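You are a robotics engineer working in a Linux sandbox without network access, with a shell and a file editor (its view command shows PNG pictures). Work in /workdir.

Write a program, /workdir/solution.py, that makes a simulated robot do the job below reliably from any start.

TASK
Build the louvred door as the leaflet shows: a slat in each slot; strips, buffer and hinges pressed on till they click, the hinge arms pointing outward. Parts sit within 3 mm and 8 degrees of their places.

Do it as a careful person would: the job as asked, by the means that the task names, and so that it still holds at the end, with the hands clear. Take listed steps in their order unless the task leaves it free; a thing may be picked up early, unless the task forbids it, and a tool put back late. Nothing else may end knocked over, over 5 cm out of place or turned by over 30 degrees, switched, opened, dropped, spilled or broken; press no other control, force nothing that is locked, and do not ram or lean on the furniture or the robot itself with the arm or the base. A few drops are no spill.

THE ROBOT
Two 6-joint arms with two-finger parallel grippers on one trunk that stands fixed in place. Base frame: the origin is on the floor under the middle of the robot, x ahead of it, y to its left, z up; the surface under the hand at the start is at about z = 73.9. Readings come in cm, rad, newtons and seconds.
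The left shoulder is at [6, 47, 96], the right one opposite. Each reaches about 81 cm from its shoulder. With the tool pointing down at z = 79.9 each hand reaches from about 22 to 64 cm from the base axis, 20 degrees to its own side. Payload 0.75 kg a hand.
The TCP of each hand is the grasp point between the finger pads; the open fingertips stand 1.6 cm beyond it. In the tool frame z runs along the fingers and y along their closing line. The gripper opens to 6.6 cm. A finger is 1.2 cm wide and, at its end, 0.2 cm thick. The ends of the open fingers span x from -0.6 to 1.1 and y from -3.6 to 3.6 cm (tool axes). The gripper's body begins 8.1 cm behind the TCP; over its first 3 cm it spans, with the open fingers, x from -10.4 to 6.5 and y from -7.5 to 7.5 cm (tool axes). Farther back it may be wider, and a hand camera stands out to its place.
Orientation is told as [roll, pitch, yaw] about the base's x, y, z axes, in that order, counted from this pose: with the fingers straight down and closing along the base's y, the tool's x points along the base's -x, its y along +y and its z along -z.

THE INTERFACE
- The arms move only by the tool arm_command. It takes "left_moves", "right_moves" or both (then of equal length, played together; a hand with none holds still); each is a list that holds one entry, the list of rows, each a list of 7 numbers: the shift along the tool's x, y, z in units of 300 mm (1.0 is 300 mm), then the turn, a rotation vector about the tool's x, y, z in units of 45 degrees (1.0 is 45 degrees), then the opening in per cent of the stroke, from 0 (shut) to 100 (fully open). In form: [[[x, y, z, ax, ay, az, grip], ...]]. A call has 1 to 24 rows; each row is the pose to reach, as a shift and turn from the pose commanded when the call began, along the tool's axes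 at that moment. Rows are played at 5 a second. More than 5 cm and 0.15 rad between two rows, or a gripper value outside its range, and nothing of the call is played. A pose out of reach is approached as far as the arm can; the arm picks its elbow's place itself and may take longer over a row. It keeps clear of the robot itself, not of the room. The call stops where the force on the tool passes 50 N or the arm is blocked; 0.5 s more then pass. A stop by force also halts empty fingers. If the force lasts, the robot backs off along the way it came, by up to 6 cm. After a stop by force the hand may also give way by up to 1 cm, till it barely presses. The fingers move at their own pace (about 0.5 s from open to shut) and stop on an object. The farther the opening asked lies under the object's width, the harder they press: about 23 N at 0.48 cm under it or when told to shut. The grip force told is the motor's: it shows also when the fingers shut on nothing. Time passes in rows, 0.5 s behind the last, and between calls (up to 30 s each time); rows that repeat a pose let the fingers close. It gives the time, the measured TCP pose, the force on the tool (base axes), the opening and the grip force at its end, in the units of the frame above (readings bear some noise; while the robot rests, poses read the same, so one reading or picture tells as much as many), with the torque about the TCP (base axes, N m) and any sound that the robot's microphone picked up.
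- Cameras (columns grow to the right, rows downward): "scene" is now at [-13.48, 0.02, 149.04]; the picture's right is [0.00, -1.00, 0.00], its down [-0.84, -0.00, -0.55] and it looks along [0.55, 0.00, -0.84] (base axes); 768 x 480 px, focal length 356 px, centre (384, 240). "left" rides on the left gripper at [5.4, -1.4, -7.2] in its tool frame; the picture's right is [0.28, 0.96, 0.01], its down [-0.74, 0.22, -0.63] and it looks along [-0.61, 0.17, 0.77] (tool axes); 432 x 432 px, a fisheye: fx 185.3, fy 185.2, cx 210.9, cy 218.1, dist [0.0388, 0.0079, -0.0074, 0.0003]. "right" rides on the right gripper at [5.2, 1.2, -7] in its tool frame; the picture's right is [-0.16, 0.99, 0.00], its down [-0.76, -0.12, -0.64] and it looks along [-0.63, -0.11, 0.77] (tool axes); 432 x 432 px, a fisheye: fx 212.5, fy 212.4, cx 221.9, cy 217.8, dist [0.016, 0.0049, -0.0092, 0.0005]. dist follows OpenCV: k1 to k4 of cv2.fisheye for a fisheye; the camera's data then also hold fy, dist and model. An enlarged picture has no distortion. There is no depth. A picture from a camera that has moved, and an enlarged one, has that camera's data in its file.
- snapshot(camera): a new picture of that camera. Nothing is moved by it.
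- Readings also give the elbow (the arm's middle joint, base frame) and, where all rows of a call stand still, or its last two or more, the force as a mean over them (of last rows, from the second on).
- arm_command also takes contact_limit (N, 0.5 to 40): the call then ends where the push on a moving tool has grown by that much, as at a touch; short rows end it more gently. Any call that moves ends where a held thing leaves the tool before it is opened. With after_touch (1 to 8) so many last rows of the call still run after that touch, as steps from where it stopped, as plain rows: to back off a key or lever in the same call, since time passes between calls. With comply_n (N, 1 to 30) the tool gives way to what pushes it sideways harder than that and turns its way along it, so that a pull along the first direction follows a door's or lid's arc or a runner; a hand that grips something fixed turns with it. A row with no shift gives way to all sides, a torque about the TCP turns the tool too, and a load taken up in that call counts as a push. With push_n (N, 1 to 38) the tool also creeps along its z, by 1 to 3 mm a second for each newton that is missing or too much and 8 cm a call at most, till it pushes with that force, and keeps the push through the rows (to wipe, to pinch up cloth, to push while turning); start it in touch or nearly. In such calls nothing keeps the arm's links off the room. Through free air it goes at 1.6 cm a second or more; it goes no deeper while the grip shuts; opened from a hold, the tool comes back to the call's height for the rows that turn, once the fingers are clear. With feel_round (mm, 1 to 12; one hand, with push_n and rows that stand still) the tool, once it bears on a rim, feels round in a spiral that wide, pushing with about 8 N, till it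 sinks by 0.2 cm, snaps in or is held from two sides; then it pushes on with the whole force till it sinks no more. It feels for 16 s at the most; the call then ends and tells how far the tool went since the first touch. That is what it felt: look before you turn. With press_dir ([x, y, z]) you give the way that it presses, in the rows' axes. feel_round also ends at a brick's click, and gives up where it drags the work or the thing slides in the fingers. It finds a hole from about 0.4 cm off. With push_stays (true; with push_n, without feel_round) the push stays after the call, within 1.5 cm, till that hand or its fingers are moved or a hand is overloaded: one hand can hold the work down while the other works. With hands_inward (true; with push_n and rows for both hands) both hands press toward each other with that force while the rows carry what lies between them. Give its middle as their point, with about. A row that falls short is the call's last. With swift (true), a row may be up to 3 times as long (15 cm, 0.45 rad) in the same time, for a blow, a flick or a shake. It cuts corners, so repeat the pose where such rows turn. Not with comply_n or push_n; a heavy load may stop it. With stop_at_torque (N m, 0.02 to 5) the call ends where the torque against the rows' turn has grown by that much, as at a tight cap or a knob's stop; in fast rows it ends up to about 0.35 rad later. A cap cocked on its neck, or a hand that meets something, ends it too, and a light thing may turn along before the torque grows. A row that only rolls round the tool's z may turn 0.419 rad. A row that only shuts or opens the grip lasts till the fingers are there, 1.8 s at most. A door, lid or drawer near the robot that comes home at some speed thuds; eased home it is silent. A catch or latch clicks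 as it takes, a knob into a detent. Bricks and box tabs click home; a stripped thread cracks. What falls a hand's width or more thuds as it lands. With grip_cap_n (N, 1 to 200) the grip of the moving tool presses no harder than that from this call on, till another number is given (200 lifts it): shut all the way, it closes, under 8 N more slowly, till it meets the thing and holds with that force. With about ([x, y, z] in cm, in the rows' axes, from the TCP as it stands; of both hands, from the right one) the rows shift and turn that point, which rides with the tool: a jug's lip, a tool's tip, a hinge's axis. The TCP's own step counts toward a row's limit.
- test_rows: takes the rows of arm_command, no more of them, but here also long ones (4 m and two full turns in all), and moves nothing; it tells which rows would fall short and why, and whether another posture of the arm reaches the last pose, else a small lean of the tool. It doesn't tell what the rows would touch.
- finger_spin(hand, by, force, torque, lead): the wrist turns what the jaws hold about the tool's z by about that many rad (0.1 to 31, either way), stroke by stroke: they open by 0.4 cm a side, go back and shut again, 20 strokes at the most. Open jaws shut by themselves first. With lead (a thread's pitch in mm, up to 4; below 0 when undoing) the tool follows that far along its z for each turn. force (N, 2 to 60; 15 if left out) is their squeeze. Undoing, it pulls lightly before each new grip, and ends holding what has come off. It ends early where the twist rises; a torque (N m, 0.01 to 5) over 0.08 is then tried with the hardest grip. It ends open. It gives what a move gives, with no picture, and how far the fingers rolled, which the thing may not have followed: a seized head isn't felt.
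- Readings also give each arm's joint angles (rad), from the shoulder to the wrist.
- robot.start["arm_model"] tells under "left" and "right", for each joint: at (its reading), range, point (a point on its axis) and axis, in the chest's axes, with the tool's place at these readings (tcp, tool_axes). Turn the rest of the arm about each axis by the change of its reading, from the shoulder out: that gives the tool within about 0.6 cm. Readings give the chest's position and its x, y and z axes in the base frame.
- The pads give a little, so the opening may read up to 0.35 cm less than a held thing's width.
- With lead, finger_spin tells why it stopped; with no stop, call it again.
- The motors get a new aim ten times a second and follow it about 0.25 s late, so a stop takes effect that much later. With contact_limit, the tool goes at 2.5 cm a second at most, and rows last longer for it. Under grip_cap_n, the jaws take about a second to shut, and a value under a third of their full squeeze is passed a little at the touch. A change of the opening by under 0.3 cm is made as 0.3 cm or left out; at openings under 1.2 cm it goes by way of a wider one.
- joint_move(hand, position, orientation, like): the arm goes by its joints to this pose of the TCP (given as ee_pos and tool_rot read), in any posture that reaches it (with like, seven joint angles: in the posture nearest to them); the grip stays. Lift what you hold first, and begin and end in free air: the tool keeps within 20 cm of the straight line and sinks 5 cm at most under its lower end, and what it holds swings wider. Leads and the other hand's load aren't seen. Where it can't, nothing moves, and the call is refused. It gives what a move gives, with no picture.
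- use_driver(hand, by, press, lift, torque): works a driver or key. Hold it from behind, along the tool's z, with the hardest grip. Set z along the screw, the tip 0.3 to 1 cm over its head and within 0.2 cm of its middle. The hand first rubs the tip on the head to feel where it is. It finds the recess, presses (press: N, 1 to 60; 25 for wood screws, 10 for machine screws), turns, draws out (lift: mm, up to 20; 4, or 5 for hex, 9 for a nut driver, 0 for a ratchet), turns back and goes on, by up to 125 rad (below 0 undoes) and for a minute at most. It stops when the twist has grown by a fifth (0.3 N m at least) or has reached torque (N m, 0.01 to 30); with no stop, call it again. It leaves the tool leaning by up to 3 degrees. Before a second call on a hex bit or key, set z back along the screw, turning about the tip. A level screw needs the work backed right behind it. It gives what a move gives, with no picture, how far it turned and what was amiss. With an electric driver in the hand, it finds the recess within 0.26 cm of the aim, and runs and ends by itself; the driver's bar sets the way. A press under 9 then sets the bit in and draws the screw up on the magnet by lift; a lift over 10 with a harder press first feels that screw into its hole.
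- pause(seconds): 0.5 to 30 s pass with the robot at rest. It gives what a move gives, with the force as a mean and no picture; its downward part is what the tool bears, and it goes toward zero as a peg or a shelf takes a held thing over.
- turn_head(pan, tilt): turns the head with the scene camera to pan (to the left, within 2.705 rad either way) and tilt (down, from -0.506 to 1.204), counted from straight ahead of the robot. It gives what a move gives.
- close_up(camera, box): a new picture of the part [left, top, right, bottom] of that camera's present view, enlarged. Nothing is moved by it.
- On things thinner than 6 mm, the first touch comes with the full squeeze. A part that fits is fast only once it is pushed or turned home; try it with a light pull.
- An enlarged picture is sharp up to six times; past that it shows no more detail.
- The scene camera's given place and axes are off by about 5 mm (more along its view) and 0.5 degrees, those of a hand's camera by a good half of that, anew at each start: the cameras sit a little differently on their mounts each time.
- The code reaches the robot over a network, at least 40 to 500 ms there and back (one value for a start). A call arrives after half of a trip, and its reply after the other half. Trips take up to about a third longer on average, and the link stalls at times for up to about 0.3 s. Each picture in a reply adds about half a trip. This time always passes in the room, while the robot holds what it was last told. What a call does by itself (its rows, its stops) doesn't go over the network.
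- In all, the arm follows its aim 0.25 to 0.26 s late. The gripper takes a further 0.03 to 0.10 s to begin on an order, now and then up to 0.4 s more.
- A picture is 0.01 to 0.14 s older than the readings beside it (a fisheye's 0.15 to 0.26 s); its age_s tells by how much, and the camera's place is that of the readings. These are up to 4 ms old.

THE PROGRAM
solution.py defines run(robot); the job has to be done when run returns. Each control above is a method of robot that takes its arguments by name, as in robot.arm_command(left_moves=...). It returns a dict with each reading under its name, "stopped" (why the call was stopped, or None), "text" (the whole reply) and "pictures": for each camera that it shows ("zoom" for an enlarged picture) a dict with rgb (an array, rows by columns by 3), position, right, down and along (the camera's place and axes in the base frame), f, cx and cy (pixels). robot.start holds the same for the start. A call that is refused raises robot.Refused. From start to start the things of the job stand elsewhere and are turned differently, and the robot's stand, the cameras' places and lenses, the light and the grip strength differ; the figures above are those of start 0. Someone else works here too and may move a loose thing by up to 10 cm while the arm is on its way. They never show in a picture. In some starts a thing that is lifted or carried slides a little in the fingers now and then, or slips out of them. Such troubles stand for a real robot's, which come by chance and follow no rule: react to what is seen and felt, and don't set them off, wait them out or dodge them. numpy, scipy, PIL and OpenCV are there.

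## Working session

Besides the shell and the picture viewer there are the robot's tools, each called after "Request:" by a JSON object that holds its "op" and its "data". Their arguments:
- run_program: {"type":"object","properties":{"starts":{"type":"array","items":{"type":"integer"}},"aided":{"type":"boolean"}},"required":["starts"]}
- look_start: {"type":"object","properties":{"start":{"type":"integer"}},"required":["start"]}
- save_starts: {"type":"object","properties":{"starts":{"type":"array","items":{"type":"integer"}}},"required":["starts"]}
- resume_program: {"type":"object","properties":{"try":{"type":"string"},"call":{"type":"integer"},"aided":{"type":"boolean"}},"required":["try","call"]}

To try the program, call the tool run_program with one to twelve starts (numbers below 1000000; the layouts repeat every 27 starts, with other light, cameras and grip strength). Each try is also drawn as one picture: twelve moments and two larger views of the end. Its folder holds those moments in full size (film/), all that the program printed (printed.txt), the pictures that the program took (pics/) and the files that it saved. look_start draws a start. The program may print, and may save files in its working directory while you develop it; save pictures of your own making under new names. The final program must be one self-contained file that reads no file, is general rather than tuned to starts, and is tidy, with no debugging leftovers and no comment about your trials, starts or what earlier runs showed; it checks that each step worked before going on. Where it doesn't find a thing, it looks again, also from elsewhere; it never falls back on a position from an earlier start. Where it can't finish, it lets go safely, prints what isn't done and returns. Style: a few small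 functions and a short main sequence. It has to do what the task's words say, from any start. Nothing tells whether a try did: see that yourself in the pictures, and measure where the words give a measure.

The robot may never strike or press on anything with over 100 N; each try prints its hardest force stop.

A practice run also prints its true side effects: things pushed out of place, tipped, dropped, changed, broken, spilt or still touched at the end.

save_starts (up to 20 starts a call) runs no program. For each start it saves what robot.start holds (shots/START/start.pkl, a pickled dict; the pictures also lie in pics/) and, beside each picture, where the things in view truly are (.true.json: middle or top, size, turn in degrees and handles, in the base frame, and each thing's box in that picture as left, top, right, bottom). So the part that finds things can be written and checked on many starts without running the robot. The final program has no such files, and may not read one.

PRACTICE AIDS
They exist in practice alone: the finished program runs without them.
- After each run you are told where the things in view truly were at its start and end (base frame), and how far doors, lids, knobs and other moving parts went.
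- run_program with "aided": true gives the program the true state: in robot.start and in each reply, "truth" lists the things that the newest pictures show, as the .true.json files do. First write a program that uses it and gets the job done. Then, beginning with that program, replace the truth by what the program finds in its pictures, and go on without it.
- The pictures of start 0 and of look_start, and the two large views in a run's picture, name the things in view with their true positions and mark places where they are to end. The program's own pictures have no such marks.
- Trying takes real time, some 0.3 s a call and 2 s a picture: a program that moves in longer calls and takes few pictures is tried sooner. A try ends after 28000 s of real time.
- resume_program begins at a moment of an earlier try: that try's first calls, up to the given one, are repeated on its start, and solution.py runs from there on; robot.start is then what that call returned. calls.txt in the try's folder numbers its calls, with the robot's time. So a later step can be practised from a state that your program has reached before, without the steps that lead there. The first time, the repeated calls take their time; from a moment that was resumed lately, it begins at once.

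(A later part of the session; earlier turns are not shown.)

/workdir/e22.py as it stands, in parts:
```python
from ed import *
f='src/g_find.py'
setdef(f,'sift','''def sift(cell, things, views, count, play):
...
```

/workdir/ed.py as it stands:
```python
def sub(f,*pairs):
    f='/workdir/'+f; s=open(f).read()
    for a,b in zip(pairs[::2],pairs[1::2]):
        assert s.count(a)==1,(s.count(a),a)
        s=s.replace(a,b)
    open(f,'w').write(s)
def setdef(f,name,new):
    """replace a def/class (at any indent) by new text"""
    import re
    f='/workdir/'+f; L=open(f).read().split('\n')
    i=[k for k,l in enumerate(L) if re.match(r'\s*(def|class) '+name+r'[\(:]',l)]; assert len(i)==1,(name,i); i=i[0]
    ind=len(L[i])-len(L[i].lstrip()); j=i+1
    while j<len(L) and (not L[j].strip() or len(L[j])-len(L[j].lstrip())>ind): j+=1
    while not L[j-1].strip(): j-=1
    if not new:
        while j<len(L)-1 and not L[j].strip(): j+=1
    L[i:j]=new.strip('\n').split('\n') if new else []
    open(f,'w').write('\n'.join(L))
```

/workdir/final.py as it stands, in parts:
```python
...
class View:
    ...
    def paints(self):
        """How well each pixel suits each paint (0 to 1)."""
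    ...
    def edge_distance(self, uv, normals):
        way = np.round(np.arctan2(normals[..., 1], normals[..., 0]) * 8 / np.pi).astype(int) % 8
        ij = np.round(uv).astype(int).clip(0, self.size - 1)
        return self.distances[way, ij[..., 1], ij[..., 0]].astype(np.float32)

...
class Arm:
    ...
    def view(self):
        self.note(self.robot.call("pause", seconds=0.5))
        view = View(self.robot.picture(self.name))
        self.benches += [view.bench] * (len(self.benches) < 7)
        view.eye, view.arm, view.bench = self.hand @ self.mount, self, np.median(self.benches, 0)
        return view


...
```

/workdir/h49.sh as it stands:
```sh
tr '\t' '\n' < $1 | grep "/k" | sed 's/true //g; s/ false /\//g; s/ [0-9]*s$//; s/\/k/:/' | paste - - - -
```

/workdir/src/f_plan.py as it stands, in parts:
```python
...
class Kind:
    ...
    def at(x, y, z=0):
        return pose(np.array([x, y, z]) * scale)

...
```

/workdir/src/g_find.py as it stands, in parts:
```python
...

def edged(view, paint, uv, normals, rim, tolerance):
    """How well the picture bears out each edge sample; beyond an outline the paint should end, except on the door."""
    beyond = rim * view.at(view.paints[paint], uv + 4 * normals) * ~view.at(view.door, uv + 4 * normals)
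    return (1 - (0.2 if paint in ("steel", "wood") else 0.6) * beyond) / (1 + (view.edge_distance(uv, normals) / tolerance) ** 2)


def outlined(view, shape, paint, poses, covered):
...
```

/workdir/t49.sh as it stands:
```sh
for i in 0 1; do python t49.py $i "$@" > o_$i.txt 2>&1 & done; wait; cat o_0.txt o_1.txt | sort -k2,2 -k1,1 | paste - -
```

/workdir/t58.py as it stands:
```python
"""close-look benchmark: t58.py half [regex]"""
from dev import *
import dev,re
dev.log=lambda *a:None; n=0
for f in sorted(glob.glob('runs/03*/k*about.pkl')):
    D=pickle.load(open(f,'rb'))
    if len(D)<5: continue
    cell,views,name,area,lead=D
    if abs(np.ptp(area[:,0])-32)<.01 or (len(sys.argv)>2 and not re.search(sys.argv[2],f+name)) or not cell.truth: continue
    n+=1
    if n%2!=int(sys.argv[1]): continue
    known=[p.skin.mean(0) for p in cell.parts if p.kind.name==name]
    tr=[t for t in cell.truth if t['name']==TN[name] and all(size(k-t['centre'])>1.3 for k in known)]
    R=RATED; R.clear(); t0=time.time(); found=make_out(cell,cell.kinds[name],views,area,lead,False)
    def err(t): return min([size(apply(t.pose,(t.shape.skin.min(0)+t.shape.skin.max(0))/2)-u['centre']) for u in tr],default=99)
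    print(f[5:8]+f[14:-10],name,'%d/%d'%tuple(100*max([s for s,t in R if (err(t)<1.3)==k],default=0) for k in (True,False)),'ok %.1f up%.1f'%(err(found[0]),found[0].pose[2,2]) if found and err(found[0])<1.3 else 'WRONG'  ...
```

View /workdir/a.png

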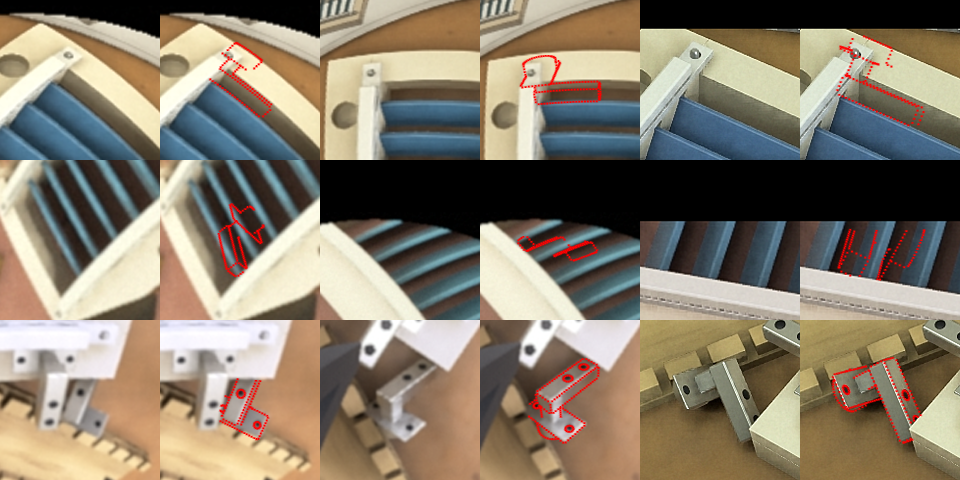

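```bash
cd /workdir && cat > e23.py <<'E'
from ed import *
setdef('src/g_find.py','edged','''def edged(view, paint, uv, normals, rim, tolerance):
    """How well the picture bears out each edge sample; beyond an outline the paint should end, which can't be told on the door."""
    weight, on_door = (0.2, 0.5) if paint in ("steel", "wood") else (0.6, 0)
    beyond = np.where(view.at(view.door, uv + 4 * normals), on_door, view.at(view.paints[paint], uv + 4 * normals))
    return (1 - weight * rim * beyond) / (1 + (view.edge_distance(uv, normals) / tolerance) ** 2)
''')
E
python e23.py; sh t49.sh > b49_new.txt 2>&1; sh h49.sh b49_new.txt
```

```text
Still running in the background as job /tmp/bash_jobs.1000/27bb9e79b8e5 (pid 14598).
```

```bash
cd /workdir && sh h49.sh b49_new.txt; for r in 167 169; do grep -B3 -A2 "TEXT.*stopped" runs/037_start$r/log.txt | cut -c1-220; done
```

```text
03130:1621 buffer 75/6 OK	03138:1185 buffer 45/47 WRONG	03138:1234 buffer 64/38 OK	036178:0937 buffer 42/9 OK
037167:0910 buffer 58/11 OK	03130:1271 hinge 63/31 OK	03130:1364 hinge 66/37 OK	03130:1419 hinge 0/41 none
03130:1439 hinge 0/32 none	03130:1474 hinge 61/46 OK	03134:1101 hinge 0/37 none	03134:1153 hinge 0/52 WRONG
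03134:1172 hinge 0/47 none	03362:0898 hinge 71/34 OK	03396:0816 hinge 58/18 OK	03396:0863 hinge 79/51 OK
03396:0912 hinge 48/49 MISS	036179:0949 hinge 63/32 OK	037163:0814 hinge 25/44 MISS	037163:1193 hinge 56/33 OK
037163:1208 hinge 56/30 OK	037163:1334 hinge 32/41 MISS	037163:1448 hinge 46/45 MISS	037170:0920 hinge 74/28 OK
03127:0331 slat 89/50 OK	03127:0512 slat 88/15 OK	03130:0318 slat 88/42 OK	03130:0764 slat 0/62 WRONG
03130:0860 slat 0/12 none	03130:0869 slat 89/46 OK	03131:0491 slat 78/66 OK	03132:0487 slat 89/0 OK
03134:0659 slat 57/37 OK	03134:0693 slat 65/0 OK	03138:0161 slat 63/47 OK	03232:0152 slat 94/7 OK
03243:0312 slat 77/23 OK	03243:1083 slat 59/51 OK	03246:0355 slat 93/50 OK	034124:0640 slat 78/54 OK
034124:0702 slat 90/50 OK	034124:0729 slat 90/62 OK	03127:0899 strip 68/34 OK	03127:0988 strip 0/23 none
03127:0998 strip 75/33 OK	03130:1043 strip 82/41 OK	03232:0775 strip 79/22 OK	03242:0753 strip 72/51 OK
03242:0843 strip 0/37 none	03242:0854 strip 0/23 none	03242:0870 strip 0/58 WRONG	03242:0900 strip 0/66 WRONG
03367:0718 strip 84/64 OK	03391:0750 strip 81/66 OK	03391:0761 strip 79/62 OK	
 648 pick right w1.4 at [0.  0.  1.1] z[ 0.  -0.5 -0.9] x[-0.  -0.9  0.5] 2.29 0 [0. 0. 0.]
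 654 look pick [0.7] 218/314 113/155 w69 like 1.0 [ 0.03 -0.   -0.04  0.02  0.    0.  ]
 658    err 0 [ 0.178 -0.03  -0.053  0.005  0.005 -0.001] 1.63
 659    TEXT ['stopped in row 1 (right hand): the force on the tool passed its limit at 50 N (the readings are from after the stop); the commanded pose is now the measured one'] []
 660 closed 1.22 1.4
 664 look lifted [0.8] 128/153 87/112 w77 like 0.85 [-0.07  0.03  0.11  0.01  0.    0.01]
 680 pick right w1.4 at [0.  0.  1.1] z[ 0.  -0.5 -0.9] x[-0.  -0.9  0.5] 2.41 0 [0. 0. 0.]
 685 look pick [0.74] 190/314 281/325 w60 like 1.0 [-0.04  0.01  0.04  0.    0.01  0.  ]
 689    err 0 [-0.012 -0.073  0.054  0.003 -0.004 -0.   ] 1.28
 690    TEXT ['stopped in row 1 (right hand): the force on the tool passed its limit at 50 N (the readings are from after the stop); the commanded pose is now the measured one'] []
 691 closed 1.2 1.4
 695 look lifted [0.79] 214/277 211/262 w77 like 0.86 [-0.08  0.02  0.06  0.01  0.    0.01]
```

```bash
cd /workdir && wc -l src/*.py && ls
```

```text
   87 src/a_geom.py
  341 src/b_vision.py
   98 src/c_shapes.py
  171 src/d_arm.py
  255 src/e_cell.py
  166 src/f_plan.py
  388 src/g_find.py
  412 src/h_skills.py
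   67 src/z_main.py
 1985 total
__pycache__
a.png
a0640.png
a0702.png
a0729.png
a114.png
a115.png
a120.png
a125.png
arm_obs.pkl
b.txt
b49_new.txt
b49_old.txt
b56_new.txt
b56_old.txt
b58_new.txt
b58_old.txt
bak
build.py
bundle.py
crop.py
dev.py
e1.py
e10.py
e11.py
e12.py
e13.py
e14.py
e15.py
e16.py
e17.py
e18.py
e19.py
e2.py
e20.py
e21.py
e22.py
e23.py
e3.py
e4.py
e5.py
e6.py
e7.py
e8.py
e9.py
ed.py
exp_app.py
exp_base.py
exp_cal.py
exp_press.py
exp_slats.py
final.py
h49.sh
hard10.pkl
hard17.pkl
hb
lg.sh
mont.py
o1
o1.png
o2
o_0.txt
o_1.txt
o_2.txt
o_3.txt
o_4.txt
pano
pics
runs
shots
slips.py
sol_dev.py
sol_drop.py
sol_near.py
solution.py
src
st.py
start0
t1.py
t10.py
t11.py
t12.py
t13.py
t13.sh
t14.py
t15.py
t16.py
t17.py
t18.py
t19.py
t2.py
t20.py
t21.py
t22.py
t23.py
t24.py
t25.py
t26.py
t27.py
t28.py
t29.py
t3.py
t30.py
t31.py
t32.py
t33.py
t34.py
t35.py
t36.py
t37.py
t38.py
t39.py
t4.py
t40.py
t41.py
t42.py
t43.py
t44.py
t45.py
t46.py
t47.py
t48.py
t49.py
t49.sh
t5.py
t50.py
t51.py
t51.sh
t52.py
t53.py
t54.py
t55.py
t56.py
t56.sh
t57.py
t58.py
t58.sh
t59.py
t6.py
t60.py
t61.py
t62.py
t63.py
t64.py
t65.py
t66.py
t67.py
t68.py
t69.py
t7.py
t70.py
t71.py
t8.py
t9.py
v
v.png
x1
x2
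```

```bash
cd /workdir && cat src/g_find.py
```

```text
# ---------------------------------------------------------------- finding things

# A thing's paint, how long its straight edges show, how it may rest (its direction that points down, and its height
# over the bench), and the least likeness at which it counts as found.
Look = collections.namedtuple("Look", "paint lengths rests least")
HINGE_DOWNS = [-Z, (0, 0.62, -0.78), (0.3, 0.57, -0.77), (-0.3, 0.57, -0.77), (0.86, 0, 0.5), (-0.86, 0, 0.5), Z, (0, -1, 0.2)]
LOOKS = {
    "frame": Look("cream", (8, 40), [(-Z, 0)], 0.52),
    "holder": Look("wood", (5, 31), [(-Z, 0), (X, 0)], 0.58),
    "racked slat": Look("lit blue", (4, 22), [(-Z, 0.8)], 0.62),
    "slat": Look("blue", (4, 20), [(X, 0)], 0.5),
    "strip": Look("white", (6, 36), [(-Z, 0), (X, 0), (Z, 0)], 0.58),
    "hinge": Look("steel", (1.2, 7), [(down, 0) for down in HINGE_DOWNS] + [(-Z, 0.55)], 0.5),
    "buffer": Look("grey", (0.5, 3.2), [(X, 0)], 0.33),
}
FOUND_PLAY = np.array([0.4, 0.4, 0.1, 0.03, 0.03, 0.06])
CLOSE_PLAY = np.array([0.4, 0.4, 0.3, 0.09, 0.09, 0.06])


def surface(samples, depth=0.0):
    """The places of edge samples on the rounded surface, or that deep under it."""
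    return samples[:, :3] + (samples[:, 12:13] - depth) * unit(samples[:, 6:9] + samples[:, 9:12])


def spots(shape, paint):
    """Points just inside a shape, where its paint shows."""
    rims = shape.samples[size(shape.samples[:, 6:9] - shape.samples[:, 9:12]) > 0.1]
    if paint == "lit blue":
        rims = rims[rims[:, 2] > rims[:, 2].max() - 0.05]
    return surface(rims[np.linspace(0, len(rims) - 1, 24).astype(int)], 0.25)


def guesses(view, shape, down, level, segments):
    """Poses of a shape resting at a level, such that one of its long edges runs along one of the segments."""
    R = Rotation.align_vectors(-Z, down)[0].as_matrix()
    P, along = surface(shape.samples) @ R.T, shape.samples[:, 3:6] @ R.T
    _, line, count = np.unique(np.c_[np.cross(P, along), along].round(2), axis=0, return_inverse=True, return_counts=True)
    usable = np.flatnonzero((count[line] > 0.6 * count.max()) & (np.abs(along[:, 2]) < 0.8))
    i, j = (index.ravel() for index in np.meshgrid(np.arange(len(segments)), usable[::len(usable) // 250 + 1]))
    points = view.ground(segments.mean(1)[i], level + P[j, 2] - np.min(shape.skin @ R[2]))
    plane = np.cross(*view.rays(segments).swapaxes(0, 1))[i]
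    heading = np.arctan2(plane[:, 1], plane[:, 0]) - np.arctan2(along[j, 1], along[j, 0])
    swing = np.arccos(np.clip(-plane[:, 2] * along[j, 2] / size(plane[:, :2]) / size(along[j, :2]), -1, 1))
    j, points = np.r_[j, j], np.r_[points, points]
    poses = np.tile(np.eye(4), (len(j), 1, 1))
    poses[:, :3, :3] = Rotation.from_rotvec(np.outer(np.r_[heading + swing, heading - swing], Z)).as_matrix() @ R
    poses[:, :3, 3] = points - np.einsum("nij,nj->ni", poses[:, :3, :3], surface(shape.samples)[j])
    sight = np.einsum("nij,ni->nj", poses[:, :3, :3], view.eye[:3, 3] - points)
    facing = np.sum(np.einsum("nki,ni->nk", shape.samples[j, 6:12].reshape(-1, 2, 3), sight) > 0, 1)
    return poses[(facing == 1) | (facing * shape.samples[j, 13] == 2)]


def painted(view, shape, paint, poses, unseen, trust=0.0):
    """How well the colours suit a shape at each of these poses; unseen(points) tells which points don't count."""
    T = inv(view.eye) @ poses
    points = apply(T, spots(shape, paint))
    seen = ~unseen(points.reshape(-1, 3)).reshape(points.shape[:2]) + 1e-6
    share = np.average(view.at(view.paints[paint], view.project(points)), 1, seen)
    share = trust + (share - trust) * (3 * seen.mean(1)).clip(0, 1)
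    if not len(shape.dots):
        return share
    tone = np.average(view.at(view.tone, view.project(points)).mean(2), 1, seen)
    dots = apply(T, shape.dots)
    black = ((tone[:, None] - view.at(view.tone, view.project(dots)).mean(2)) / 0.2).clip(0, 1)
    black[unseen(dots.reshape(-1, 3)).reshape(black.shape)] = 0.7
    facing = (4 * -np.sum(T[:, :3, 2] * unit(T[:, :3, 3]), 1) + 4 * (paint == "grey")).clip(0, 1)
    return share * (0.9 + facing * (0.5 * black.mean(1) - 0.4))


def edged(view, paint, uv, normals, rim, tolerance):
    """How well the picture bears out each edge sample; beyond an outline the paint should end, which can't be told on the door."""
    weight, on_door = (0.2, 0.5) if paint in ("steel", "wood") else (0.6, 0)
    beyond = np.where(view.at(view.door, uv + 4 * normals), on_door, view.at(view.paints[paint], uv + 4 * normals))
    return (1 - weight * rim * beyond) / (1 + (view.edge_distance(uv, normals) / tolerance) ** 2)


def outlined(view, shape, paint, poses, covered):
    """How well the edges suit a shape at each of these poses; covered ones count a little against it."""
    samples = shape.samples[RANDOM.permutation(len(shape.samples))[:160]]
    T = inv(view.eye) @ poses
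    f1, f2 = (inv(T)[:, :3, 3] @ n.T - np.sum(n * samples[:, :3], 1) for n in (samples[:, 6:9], samples[:, 9:12]))
    i, j = np.nonzero((f1 * f2 < 0) | ((f1 > 0) & (samples[:, 13] > 0)))
    uv, ahead, inside = (view.project(np.einsum("nij,nj->ni", T[i, :3, :3], P[j]) + T[i, :3, 3])
                         for P in (surface(samples), surface(samples) + 0.01 * samples[:, 3:6], surface(samples, 0.1)))
    normals = unit(ahead - uv)[:, ::-1] * [1, -1]
    normals[np.sum(normals * (inside - uv), 1) > 0] *= -1
    borne = edged(view, paint, uv, normals, f1[i, j] * f2[i, j] < 0, 2.5)
    seen = ~view.at(covered, uv) & view.shows(uv)
    return np.bincount(i, borne * seen, len(T)) / (np.bincount(i, 0.4 + 0.6 * seen, len(T)) + 1)


def upright(poses):
    """A little less than 1 for poses that are upside down, as these are rare."""
    return np.where(poses[..., 2, 2] < -0.7, 0.85, 1)


def rating(view, shape, paint, poses, covered, most=6000):
    """Colours and edges together; only the poses with the best colours are rated."""
    colours = painted(view, shape, paint, poses, lambda P: view.at(covered, view.project(P)))
    good, scores = np.flatnonzero(colours > max(0.3, np.sort(colours)[-most:].min(initial=1) - 1e-3)), np.zeros(len(poses))
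    for some in np.array_split(good, len(good) // 4000 + 1):
        scores[some] = colours[some] * outlined(view, shape, paint, poses[some], covered)
    return scores * upright(poses)


def breed(kind, views, poses, vary):
    """The pose of a part that suits the views best, bred from these; vary(poses, k) gives changed ones."""
    masks, paint = [view.covered(view.bodies) for view in views], LOOKS[kind.name].paint
    for k in np.geomspace(1, 0.1, 8):
        scores = sum(rating(view, kind.shape, paint, poses, mask, 1500) for view, mask in zip(views, masks))
        best = poses[np.argsort(-scores)[:30]]
        poses = np.r_[best, vary(best.repeat(10, 0), k)]
    return best[0]


def evidence(fit, paint):
    """For each view of a fit: how well the colours suit its first thing, how well each edge sample does, and how many are hidden."""
    for view, ((shape, T), *others) in zip(fit.views, fit.scenes(fit.x)):
        P, along, rim = view.edges(shape, T)
        seen = ~hidden(apply(T, P), others)
        colours = painted(view, shape, paint, (view.eye @ T)[None], lambda P: hidden(P, others) | ~view.shows(view.project(P)), 0.6)
        yield colours[0], edged(view, paint, *view.place(T, P[seen], along[seen]), rim[seen], 2.0), np.sum(~seen)


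def likeness(fit, paint):
    """All that in one figure (0 to 1); what is hidden counts a little against the thing."""
    found = list(evidence(fit, paint))
    expected = 3 + sum(len(edges) + 0.2 * unseen / len(found) for _, edges, unseen in found)
    return sum(colours * edges.sum() for colours, edges, _ in found) / expected


def proposals(cell, view, name, shape, rests, known, area):
    """Rated poses of a thing in an area of a view, away from the known things."""
    paint, (shortest, longest), _, _ = LOOKS[name]
    covered, ends = view.covered(scene_of(known)), view.ground(view.segments, cell.table + 1.5)
    middles, lengths = ends.mean(1)[:, :2], size(ends[:, 0] - ends[:, 1])
    keep = (lengths > shortest) & (lengths < longest) & np.all(middles.clip(*area) == middles, 1)
    keep &= ~view.at(covered, view.segments.mean(1))
    keep &= ~hidden(apply(inv(view.eye), ends.mean(1)), [(body, inv(view.eye) @ T) for body, T in view.bodies])
    poses, scores = np.zeros((0, 4, 4)), np.zeros(0)
    for down, level in rests * bool(keep.any()):
        more = guesses(view, shape, down, cell.table + level, view.segments[keep])
        rated = rating(view, shape, paint, more, covered, min(6000, 48000 // len(rests)))
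        poses, scores = np.r_[poses, more[rated > 0.1]], np.r_[scores, rated[rated > 0.1]]
    return poses, scores


def candidates(cell, view, name, shape, count, known, area=WORK_AREA):
    """The likeliest of them for a thing that rests on the bench, each unlike the others."""
    poses, scores = proposals(cell, view, name, shape, LOOKS[name].rests, known, area)
    points, best = apply(poses, shape.skin.mean(0)[None])[:, 0], []
    while len(best) < count and np.any(scores > 0.1):
        i = np.argmax(scores)
        best.append(Thing(name, shape, poses[i]))
        apart = size(points - points[i])
        axes = np.sum(poses[:, :3, :3] * poses[i, :3, :3], 1)
        alike = axes[:, 2] > 0.9 if name == "buffer" else (axes if name in ("hinge", "frame") else np.abs(axes)).min(1) > 0.97
        overlaps = (apart < 2.5) | (clearance(shape, apply(inv(poses[i]), points)[:, None]) < 1)
        scores = scores * np.where(alike & (apart < min(2.5, 0.15 * LOOKS[name].lengths[1])), 0, 1 - 0.1 * overlaps)
    return best


def unobstructed(cell, shape, poses):
    """At which poses a shape is not sunk in the door, another part or the backdrop."""
    points = apply(poses, spots(shape, None))[:, :, None]
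    solids = [thing for thing in cell.things() if thing.name not in ("rack", "holder")]
    return np.any([clearance(thing.bulk, apply(inv(thing.pose), points)) < 0 for thing in solids], 0).mean(1) < 0.3


def sift(cell, things, views, count, play):
    """Fits each of the things to the views and sorts them, the best first; gives up to count that are borne out."""
    for thing in things:
        fit = cell.fit({thing: play}, views, live=False).refine()
        thing.likeness, thing.place = likeness(fit, LOOKS[thing.name].paint), thing.nudged(untwist(fit.x[:6]))
        thing.likeness *= unobstructed(cell, thing.shape, thing.pose[None])[0]
    things.sort(key=lambda thing: -thing.likeness * upright(thing.pose))
    trace_rated([(thing.likeness, thing) for thing in things])
    found = []
    for thing in (thing for thing in things if thing.likeness > LOOKS[thing.name].least):
        uv = views[0].pixels(apply(thing.pose, spots(thing.shape, LOOKS[thing.name].paint)))
        near = [other for other in found if gap(other.bulk, thing.bulk, inv(other.pose) @ thing.pose) < 1.5]
        if views[0].at(views[0].covered(scene_of(near)), uv).mean() < 0.4:
            found.append(thing)
    log("find", things and things[0].name, count, [("*" if t in found else "") + "%d" % (100 * t.likeness) for t in things[:count + 3]], *[t.pose[:3, 3].round(1) for t in found[:3]])
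    return found[:count]


def find(cell, view, name, shape, count):
    """Up to count more things of a kind that the panorama shows."""
    things = candidates(cell, view, name, shape, count + 10, cell.things())
    return sift(cell, things, [view], count, FOUND_PLAY)


def possible(cell, kind, poses):
    """Those of the poses at which a part is not sunk in anything."""
    poses = poses[cell.room(cell.arms[0], kind.shape.scaled(0.87, False), poses) > -0.15]
    return poses[unobstructed(cell, kind.shape, poses)]


def jostled(cell, kind, poses, k):
    """Possible poses of a part near these; k tells how near."""
    levers = np.array([size(np.cross(kind.shape.skin, axis)).max() for axis in (X, Y, Z)])
    return possible(cell, kind, poses @ scatter(k * np.r_[0.6, 0.6, 0.6, 0.6 / levers], len(poses)))


def tumbled(cell, kind, views, area, lead):
    """Sets of likely poses of a part that may lean on something or lie on top of it."""
    yield jostled(cell, kind, backed(np.array([lead] * 9000), np.outer(np.linspace(cell.table - lead[2, 3], 0, 9000), Z)), 3)
    for view in views:
        rests = [(down + RANDOM.normal(0, tilt, 3) * [1, min(1, 3 / kind.shape.skin[:, 1].max()), 1], level)
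                 for down, _ in LOOKS[kind.name].rests[:4] for tilt in (0, 0.3, 0.6, 1.5, 3)
                 for level in np.array([0, 1.7, FRAME_HEIGHT]) * cell.scale]
        poses, scores = proposals(cell, view, kind.name, kind.shape, rests, [cell.trunk], area)
        yield possible(cell, kind, poses[np.argsort(-scores)[:5000]])


def turned_over(cell, kind, place):
    """Sets of poses of a part, one for each way to turn it by right angles about its longest piece."""
    piece = max(kind.shape.hulls, key=lambda hull: np.ptp(hull, axis=0).max())
    pivot = pose((piece.min(0) + piece.max(0)) / 2)
    for R in Rotation.create_group("O").as_matrix():
        yield jostled(cell, kind, np.array([place @ pivot @ pose(R=R) @ inv(pivot)] * 600), 2)


def backdrop(cell, recess=0):
    """The leaflets and the wall, as blocks that begin where the bench is last seen, or that much behind."""
    view, blocks = cell.overview, []
    ways = np.array([turn(Z * a)[:3, 0] for a in np.arange(-48, 48.1, 0.5) * DEG])
    grid = np.r_[view.eye[:2, 3], cell.table] + ways[:, None] * np.arange(125, 50, -0.5)[:, None]
    tones = view.at(view.tone, view.pixels(grid))
    white = np.median(view.at(view.tone, view.pixels(apply(cell.frame.pose, spots(cell.frame.shape, "cream")))), 0)
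    bench = size(hue(tones - view.bench)) < size(hue(tones - white))
    bench |= view.at(view.covered(scene_of(cell.things()), 1), view.pixels(grid))
    bench[:, -8:] = True
    labels = ndimage.label(ndimage.binary_opening(bench, np.ones((3, 3))))[0]
    feet = ndimage.median_filter(np.argmax(labels == labels[0, -1], 1), 11)
    rim = cv2.approxPolyDP(grid[np.arange(len(grid)), feet, :2].astype(np.float32), 1.5, False)[:, 0]
    rim = np.c_[rim, np.full(len(rim), cell.table)]
    for a, b in zip(rim, rim[1:]):
        away = np.cross(unit(b - a), Z)
        if away @ unit((a + b) / 2 - np.r_[view.eye[:2, 3], cell.table]) > 0.6:
            foot = np.array([a, b, b + 20 * away, a + 20 * away]) + recess * away
            blocks.append(Thing("backdrop", Shape(1).solid(foot, foot + 30 * Z + 7 * away), pose()))
    return blocks


def find_frame(cell, view):
    """Finds the door frame; the first time, its size too."""
    def fitted(T, scale):
        def place(x):
            return pose(x[:3]) @ T @ turn(Z * x[3])

        fit = Fit([view], lambda x: [[(FRAME, inv(view.eye) @ place(x) @ scaling(scale + x[4]))]],
                  [0.6, 0.6, 0.01, 0.03, 0.001 if cell.frame else 0.02]).search().refine()
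        return fit.match(0), place(fit.x), scale + fit.x[4]

    def best():
        return max(fits, key=lambda fit: fit[0], default=(0, pose(), 1))

    fits = [fitted(cell.frame.place, cell.scale)] if cell.frame else []
    for scale in [cell.scale] if cell.frame else np.arange(0.9, 1.13, 0.025):
        fits += [fitted(guess.place, scale) for guess in candidates(cell, view, "frame", FRAME.scaled(scale), 6, [cell.trunk])]
    fits += [fitted(best()[1] @ turn(Z * angle), best()[2]) for angle in (0, np.pi)]
    match, place, scale = best()
    log("frame", sorted({round(float(f[0]), 2) for f in fits})[-6:], scale, twist(place))
    if match < LOOKS["frame"].least:
        raise Failed("the door frame is not to be seen")
    if not cell.frame:
        cell.scale, cell.frame = scale, Thing("frame", FRAME.scaled(scale), place)
    cell.frame.place = place


def look_over(cell):
    """The panorama, with the arms out of the way."""
    park(cell, *cell.arms)
    cell.overview = cell.scene_view(cell.robot.picture("scene"))
    return cell.panorama()


def missing(cell, kind):
    return kind.count - sum(part.kind is kind for part in cell.parts)


def enlist(cell, kind, parts, doubtful):
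    for part in parts:
        part.kind, part.doubtful = kind, doubtful
    cell.parts += parts


def survey(cell):
    """Finds the loose things anew with the scene camera; their old places and the runners-up are kept as leads."""
    view, slat = look_over(cell), cell.kinds["slat"]
    find_frame(cell, view)
    cell.leads = cell.held_by(None) + cell.leads
    rack, holder = ([thing for thing in cell.fixtures if thing.name == name] for name in ("rack", "holder"))
    cell.parts, cell.fixtures = [part for part in cell.parts if part.holder], []
    racked = find(cell, view, "racked slat", slat.shape, missing(cell, slat))
    enlist(cell, slat, racked, False)
    rack = [bay for bay in rack if all(size((bay.place - part.place)[:3, 3]) > 1.5 for part in racked)]
    rack += [Thing("rack", RACK_BAY.scaled(cell.scale), part.place) for part in racked]
    cell.fixtures = rack + backdrop(cell, 5)
    for name, kind in cell.kinds.items():
        if count := missing(cell, kind):
            found = find(cell, view, name, kind.shape, count + 2)
            enlist(cell, kind, found[:count], True)
            cell.leads += found[count:]
    cell.fixtures = rack + backdrop(cell) + (find(cell, view, "holder", HOLDER.scaled(cell.scale), 1) or holder)
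    show_things(cell, view, "survey")


def make_out(cell, kind, views, area, lead, anyhow):
    """The part that these views show in an area, if any: resting on the bench, or lying anyhow."""
    def bred(seeds):
        vary = functools.partial(jostled, cell, kind)
        return [Thing(kind.name, kind.shape, breed(kind, views, poses, vary)) for poses in seeds if len(poses)]

    known, things = [thing for thing in cell.things() if thing.name != "holder"], [Thing(kind.name, kind.shape, lead)]
    for view in views:
        view.door = view.covered(scene_of([cell.frame] + cell.held_by(cell.frame)))
        things += candidates(cell, view, kind.name, kind.shape, 10, known, area)
    if anyhow:
        things += bred(tumbled(cell, kind, views, area, lead))
    found = sift(cell, things, views, 1, CLOSE_PLAY)
    if 0.65 < things[0].likeness / LOOKS[kind.name].least < 1.15:
        return sift(cell, things[:1] + bred(turned_over(cell, kind, things[0].place)), views, 1, CLOSE_PLAY) or found
    return found


def look_about(cell, kind, point, reach, lead, anyhow):
    """Looks for a part about a point, with the scene camera and with a hand's camera from two sides."""
    park(cell, *cell.arms)
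    area = point[:2] + [[-reach], [reach]]
    views = [cell.zoom(rectangle(*area.T, point[2]))]
    for k in (1, 1.4, 2):
        arm, hands = max(((arm, vantages(cell, arm, point, k * (11 + reach / 2), 0.35 * k)) for arm in cell.arms), key=lambda pair: len(pair[1]))
        if len(hands) > 3:
            break
    ways = unit(apply(hands, arm.mount[None, :3, 3])[:, 0] - point)
    for _ in range(min(2, len(hands))):
        apart = np.min([size(ways - unit(view.eye[:3, 3] - point)) for view in views], 0)
        travel(cell, arm, hands[np.argmax(apart.clip(0, 0.7) + 1.5 * ways[:, 2])])
        views.insert(0, cell.hand_view(arm))
    keep(cell, "about", views, kind.name, area, lead)
    found = make_out(cell, kind, views, area, lead, anyhow)
    enlist(cell, kind, found, False)
    show_things(cell, views, "about", found)
    return found[0] if found else None


def hunt(cell, kind, lead):
    """Looks for a part under the place where one was last seen or suspected, and again if it shows up aside of that."""
    found = look_about(cell, kind, np.r_[lead[:2, 3], cell.table + 1], 16, lead, True)
    if not found or size((found.pose - lead)[:2, 3]) < 4:
        return found
    cell.parts.remove(found)
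    return look_about(cell, kind, found.skin.mean(0), size(kind.shape.skin).max() + 4, found.pose, True)


def known_part(cell, kind):
    """A part of this kind that is in a hand, or whose place is sure or proves right from near by."""
    def rank(part):
        return not part.holder, part.doubtful, size(part.pose[:3, 3] - cell.frame.pose[:3, 3])

    for part in sorted((part for part in cell.held_by(*cell.arms, None) if part.kind is kind), key=rank):
        if not part.doubtful:
            return part
        cell.parts.remove(part)
        if found := look_about(cell, kind, part.skin.mean(0), size(part.shape.skin).max() + 2, part.pose, False):
            return found
    return None


def next_part(cell, kind):
    """A part of this kind; if need be, the leads are followed and then the whole bench is searched."""
    part = known_part(cell, kind)
    if not part:
        survey(cell)
        part = known_part(cell, kind)
    places = [lead.pose for lead in cell.leads if lead.shape is kind.shape]
    places += [shift(x, y) for y in (-24, -48, 0, 24, 48) for x in (42, 62, 22)]
    while places and not part:
        part = hunt(cell, kind, places[0])
        places = [place for place in places if size(place[:2, 3] - places[0][:2, 3]) > 7]
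    if not part:
        raise Lost(f"a {kind.name} is nowhere to be seen")
    return part
```

```bash
cd /workdir; echo OLD; sh h49.sh b49_old.txt; echo NEW; sh h49.sh b49_new.txt; cat t49.sh t58.sh t56.sh
```

```text
OLD
03130:1621 buffer 58/5 OK	03138:1185 buffer 38/45 WRONG	03138:1234 buffer 55/33 OK	036178:0937 buffer 53/10 OK
037167:0910 buffer 63/11 OK	03130:1271 hinge 59/36 OK	03130:1364 hinge 41/37 MISS	03130:1419 hinge 0/44 none
03130:1439 hinge 0/34 none	03130:1474 hinge 55/42 OK	03134:1101 hinge 0/33 none	03134:1153 hinge 0/41 MISS
03134:1172 hinge 0/37 none	03362:0898 hinge 45/29 MISS	03396:0816 hinge 53/45 OK	03396:0863 hinge 49/46 MISS
03396:0912 hinge 48/48 MISS	036179:0949 hinge 60/37 OK	037163:0814 hinge 25/35 MISS	037163:1193 hinge 49/27 MISS
037163:1208 hinge 52/29 OK	037163:1334 hinge 32/36 MISS	037163:1448 hinge 41/38 MISS	037170:0920 hinge 63/33 OK
03127:0331 slat 86/37 OK	03127:0512 slat 80/8 OK	03130:0318 slat 75/15 OK	03130:0764 slat 0/40 MISS
03130:0860 slat 0/9 none	03130:0869 slat 86/36 OK	03131:0491 slat 76/48 OK	03132:0487 slat 87/0 OK
03134:0659 slat 48/43 MISS	03134:0693 slat 60/0 OK	03138:0161 slat 54/33 OK	03232:0152 slat 91/4 OK
03243:0312 slat 61/21 OK	03243:1083 slat 43/57 WRONG	03246:0355 slat 82/33 OK	034124:0640 slat 76/44 OK
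034124:0702 slat 71/50 OK	034124:0729 slat 70/65 OK	03127:0899 strip 64/25 OK	03127:0988 strip 0/23 none
03127:0998 strip 52/27 MISS	03130:1043 strip 79/42 OK	03232:0775 strip 62/18 OK	03242:0753 strip 62/29 OK
03242:0843 strip 0/33 none	03242:0854 strip 0/22 none	03242:0870 strip 0/26 none	03242:0900 strip 0/59 WRONG
03367:0718 strip 80/48 OK	03391:0750 strip 70/49 OK	03391:0761 strip 72/52 OK	
NEW
03130:1621 buffer 75/6 OK	03138:1185 buffer 45/47 WRONG	03138:1234 buffer 64/38 OK	036178:0937 buffer 42/9 OK
037167:0910 buffer 58/11 OK	03130:1271 hinge 63/31 OK	03130:1364 hinge 66/37 OK	03130:1419 hinge 0/41 none
03130:1439 hinge 0/32 none	03130:1474 hinge 61/46 OK	03134:1101 hinge 0/37 none	03134:1153 hinge 0/52 WRONG
03134:1172 hinge 0/47 none	03362:0898 hinge 71/34 OK	03396:0816 hinge 58/18 OK	03396:0863 hinge 79/51 OK
03396:0912 hinge 48/49 MISS	036179:0949 hinge 63/32 OK	037163:0814 hinge 25/44 MISS	037163:1193 hinge 56/33 OK
037163:1208 hinge 56/30 OK	037163:1334 hinge 32/41 MISS	037163:1448 hinge 46/45 MISS	037170:0920 hinge 74/28 OK
03127:0331 slat 89/50 OK	03127:0512 slat 88/15 OK	03130:0318 slat 88/42 OK	03130:0764 slat 0/62 WRONG
03130:0860 slat 0/12 none	03130:0869 slat 89/46 OK	03131:0491 slat 78/66 OK	03132:0487 slat 89/0 OK
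03134:0659 slat 57/37 OK	03134:0693 slat 65/0 OK	03138:0161 slat 63/47 OK	03232:0152 slat 94/7 OK
03243:0312 slat 77/23 OK	03243:1083 slat 59/51 OK	03246:0355 slat 93/50 OK	034124:0640 slat 78/54 OK
034124:0702 slat 90/50 OK	034124:0729 slat 90/62 OK	03127:0899 strip 68/34 OK	03127:0988 strip 0/23 none
03127:0998 strip 75/33 OK	03130:1043 strip 82/41 OK	03232:0775 strip 79/22 OK	03242:0753 strip 72/51 OK
03242:0843 strip 0/37 none	03242:0854 strip 0/23 none	03242:0870 strip 0/58 WRONG	03242:0900 strip 0/66 WRONG
03367:0718 strip 84/64 OK	03391:0750 strip 81/66 OK	03391:0761 strip 79/62 OK	
for i in 0 1; do python t49.py $i "$@" > o_$i.txt 2>&1 & done; wait; cat o_0.txt o_1.txt | sort -k2,2 -k1,1 | paste - -
for i in 0 1; do python t58.py $i "$@" > o_$i.txt 2>&1 & done; wait; cat o_0.txt o_1.txt | sort -k2,2 -k1,1 | paste - - -
for i in 0 1; do python t56.py $i "$@" > o_$i.txt 2>&1 & done; wait; cat o_0.txt o_1.txt | sort | paste - -
```

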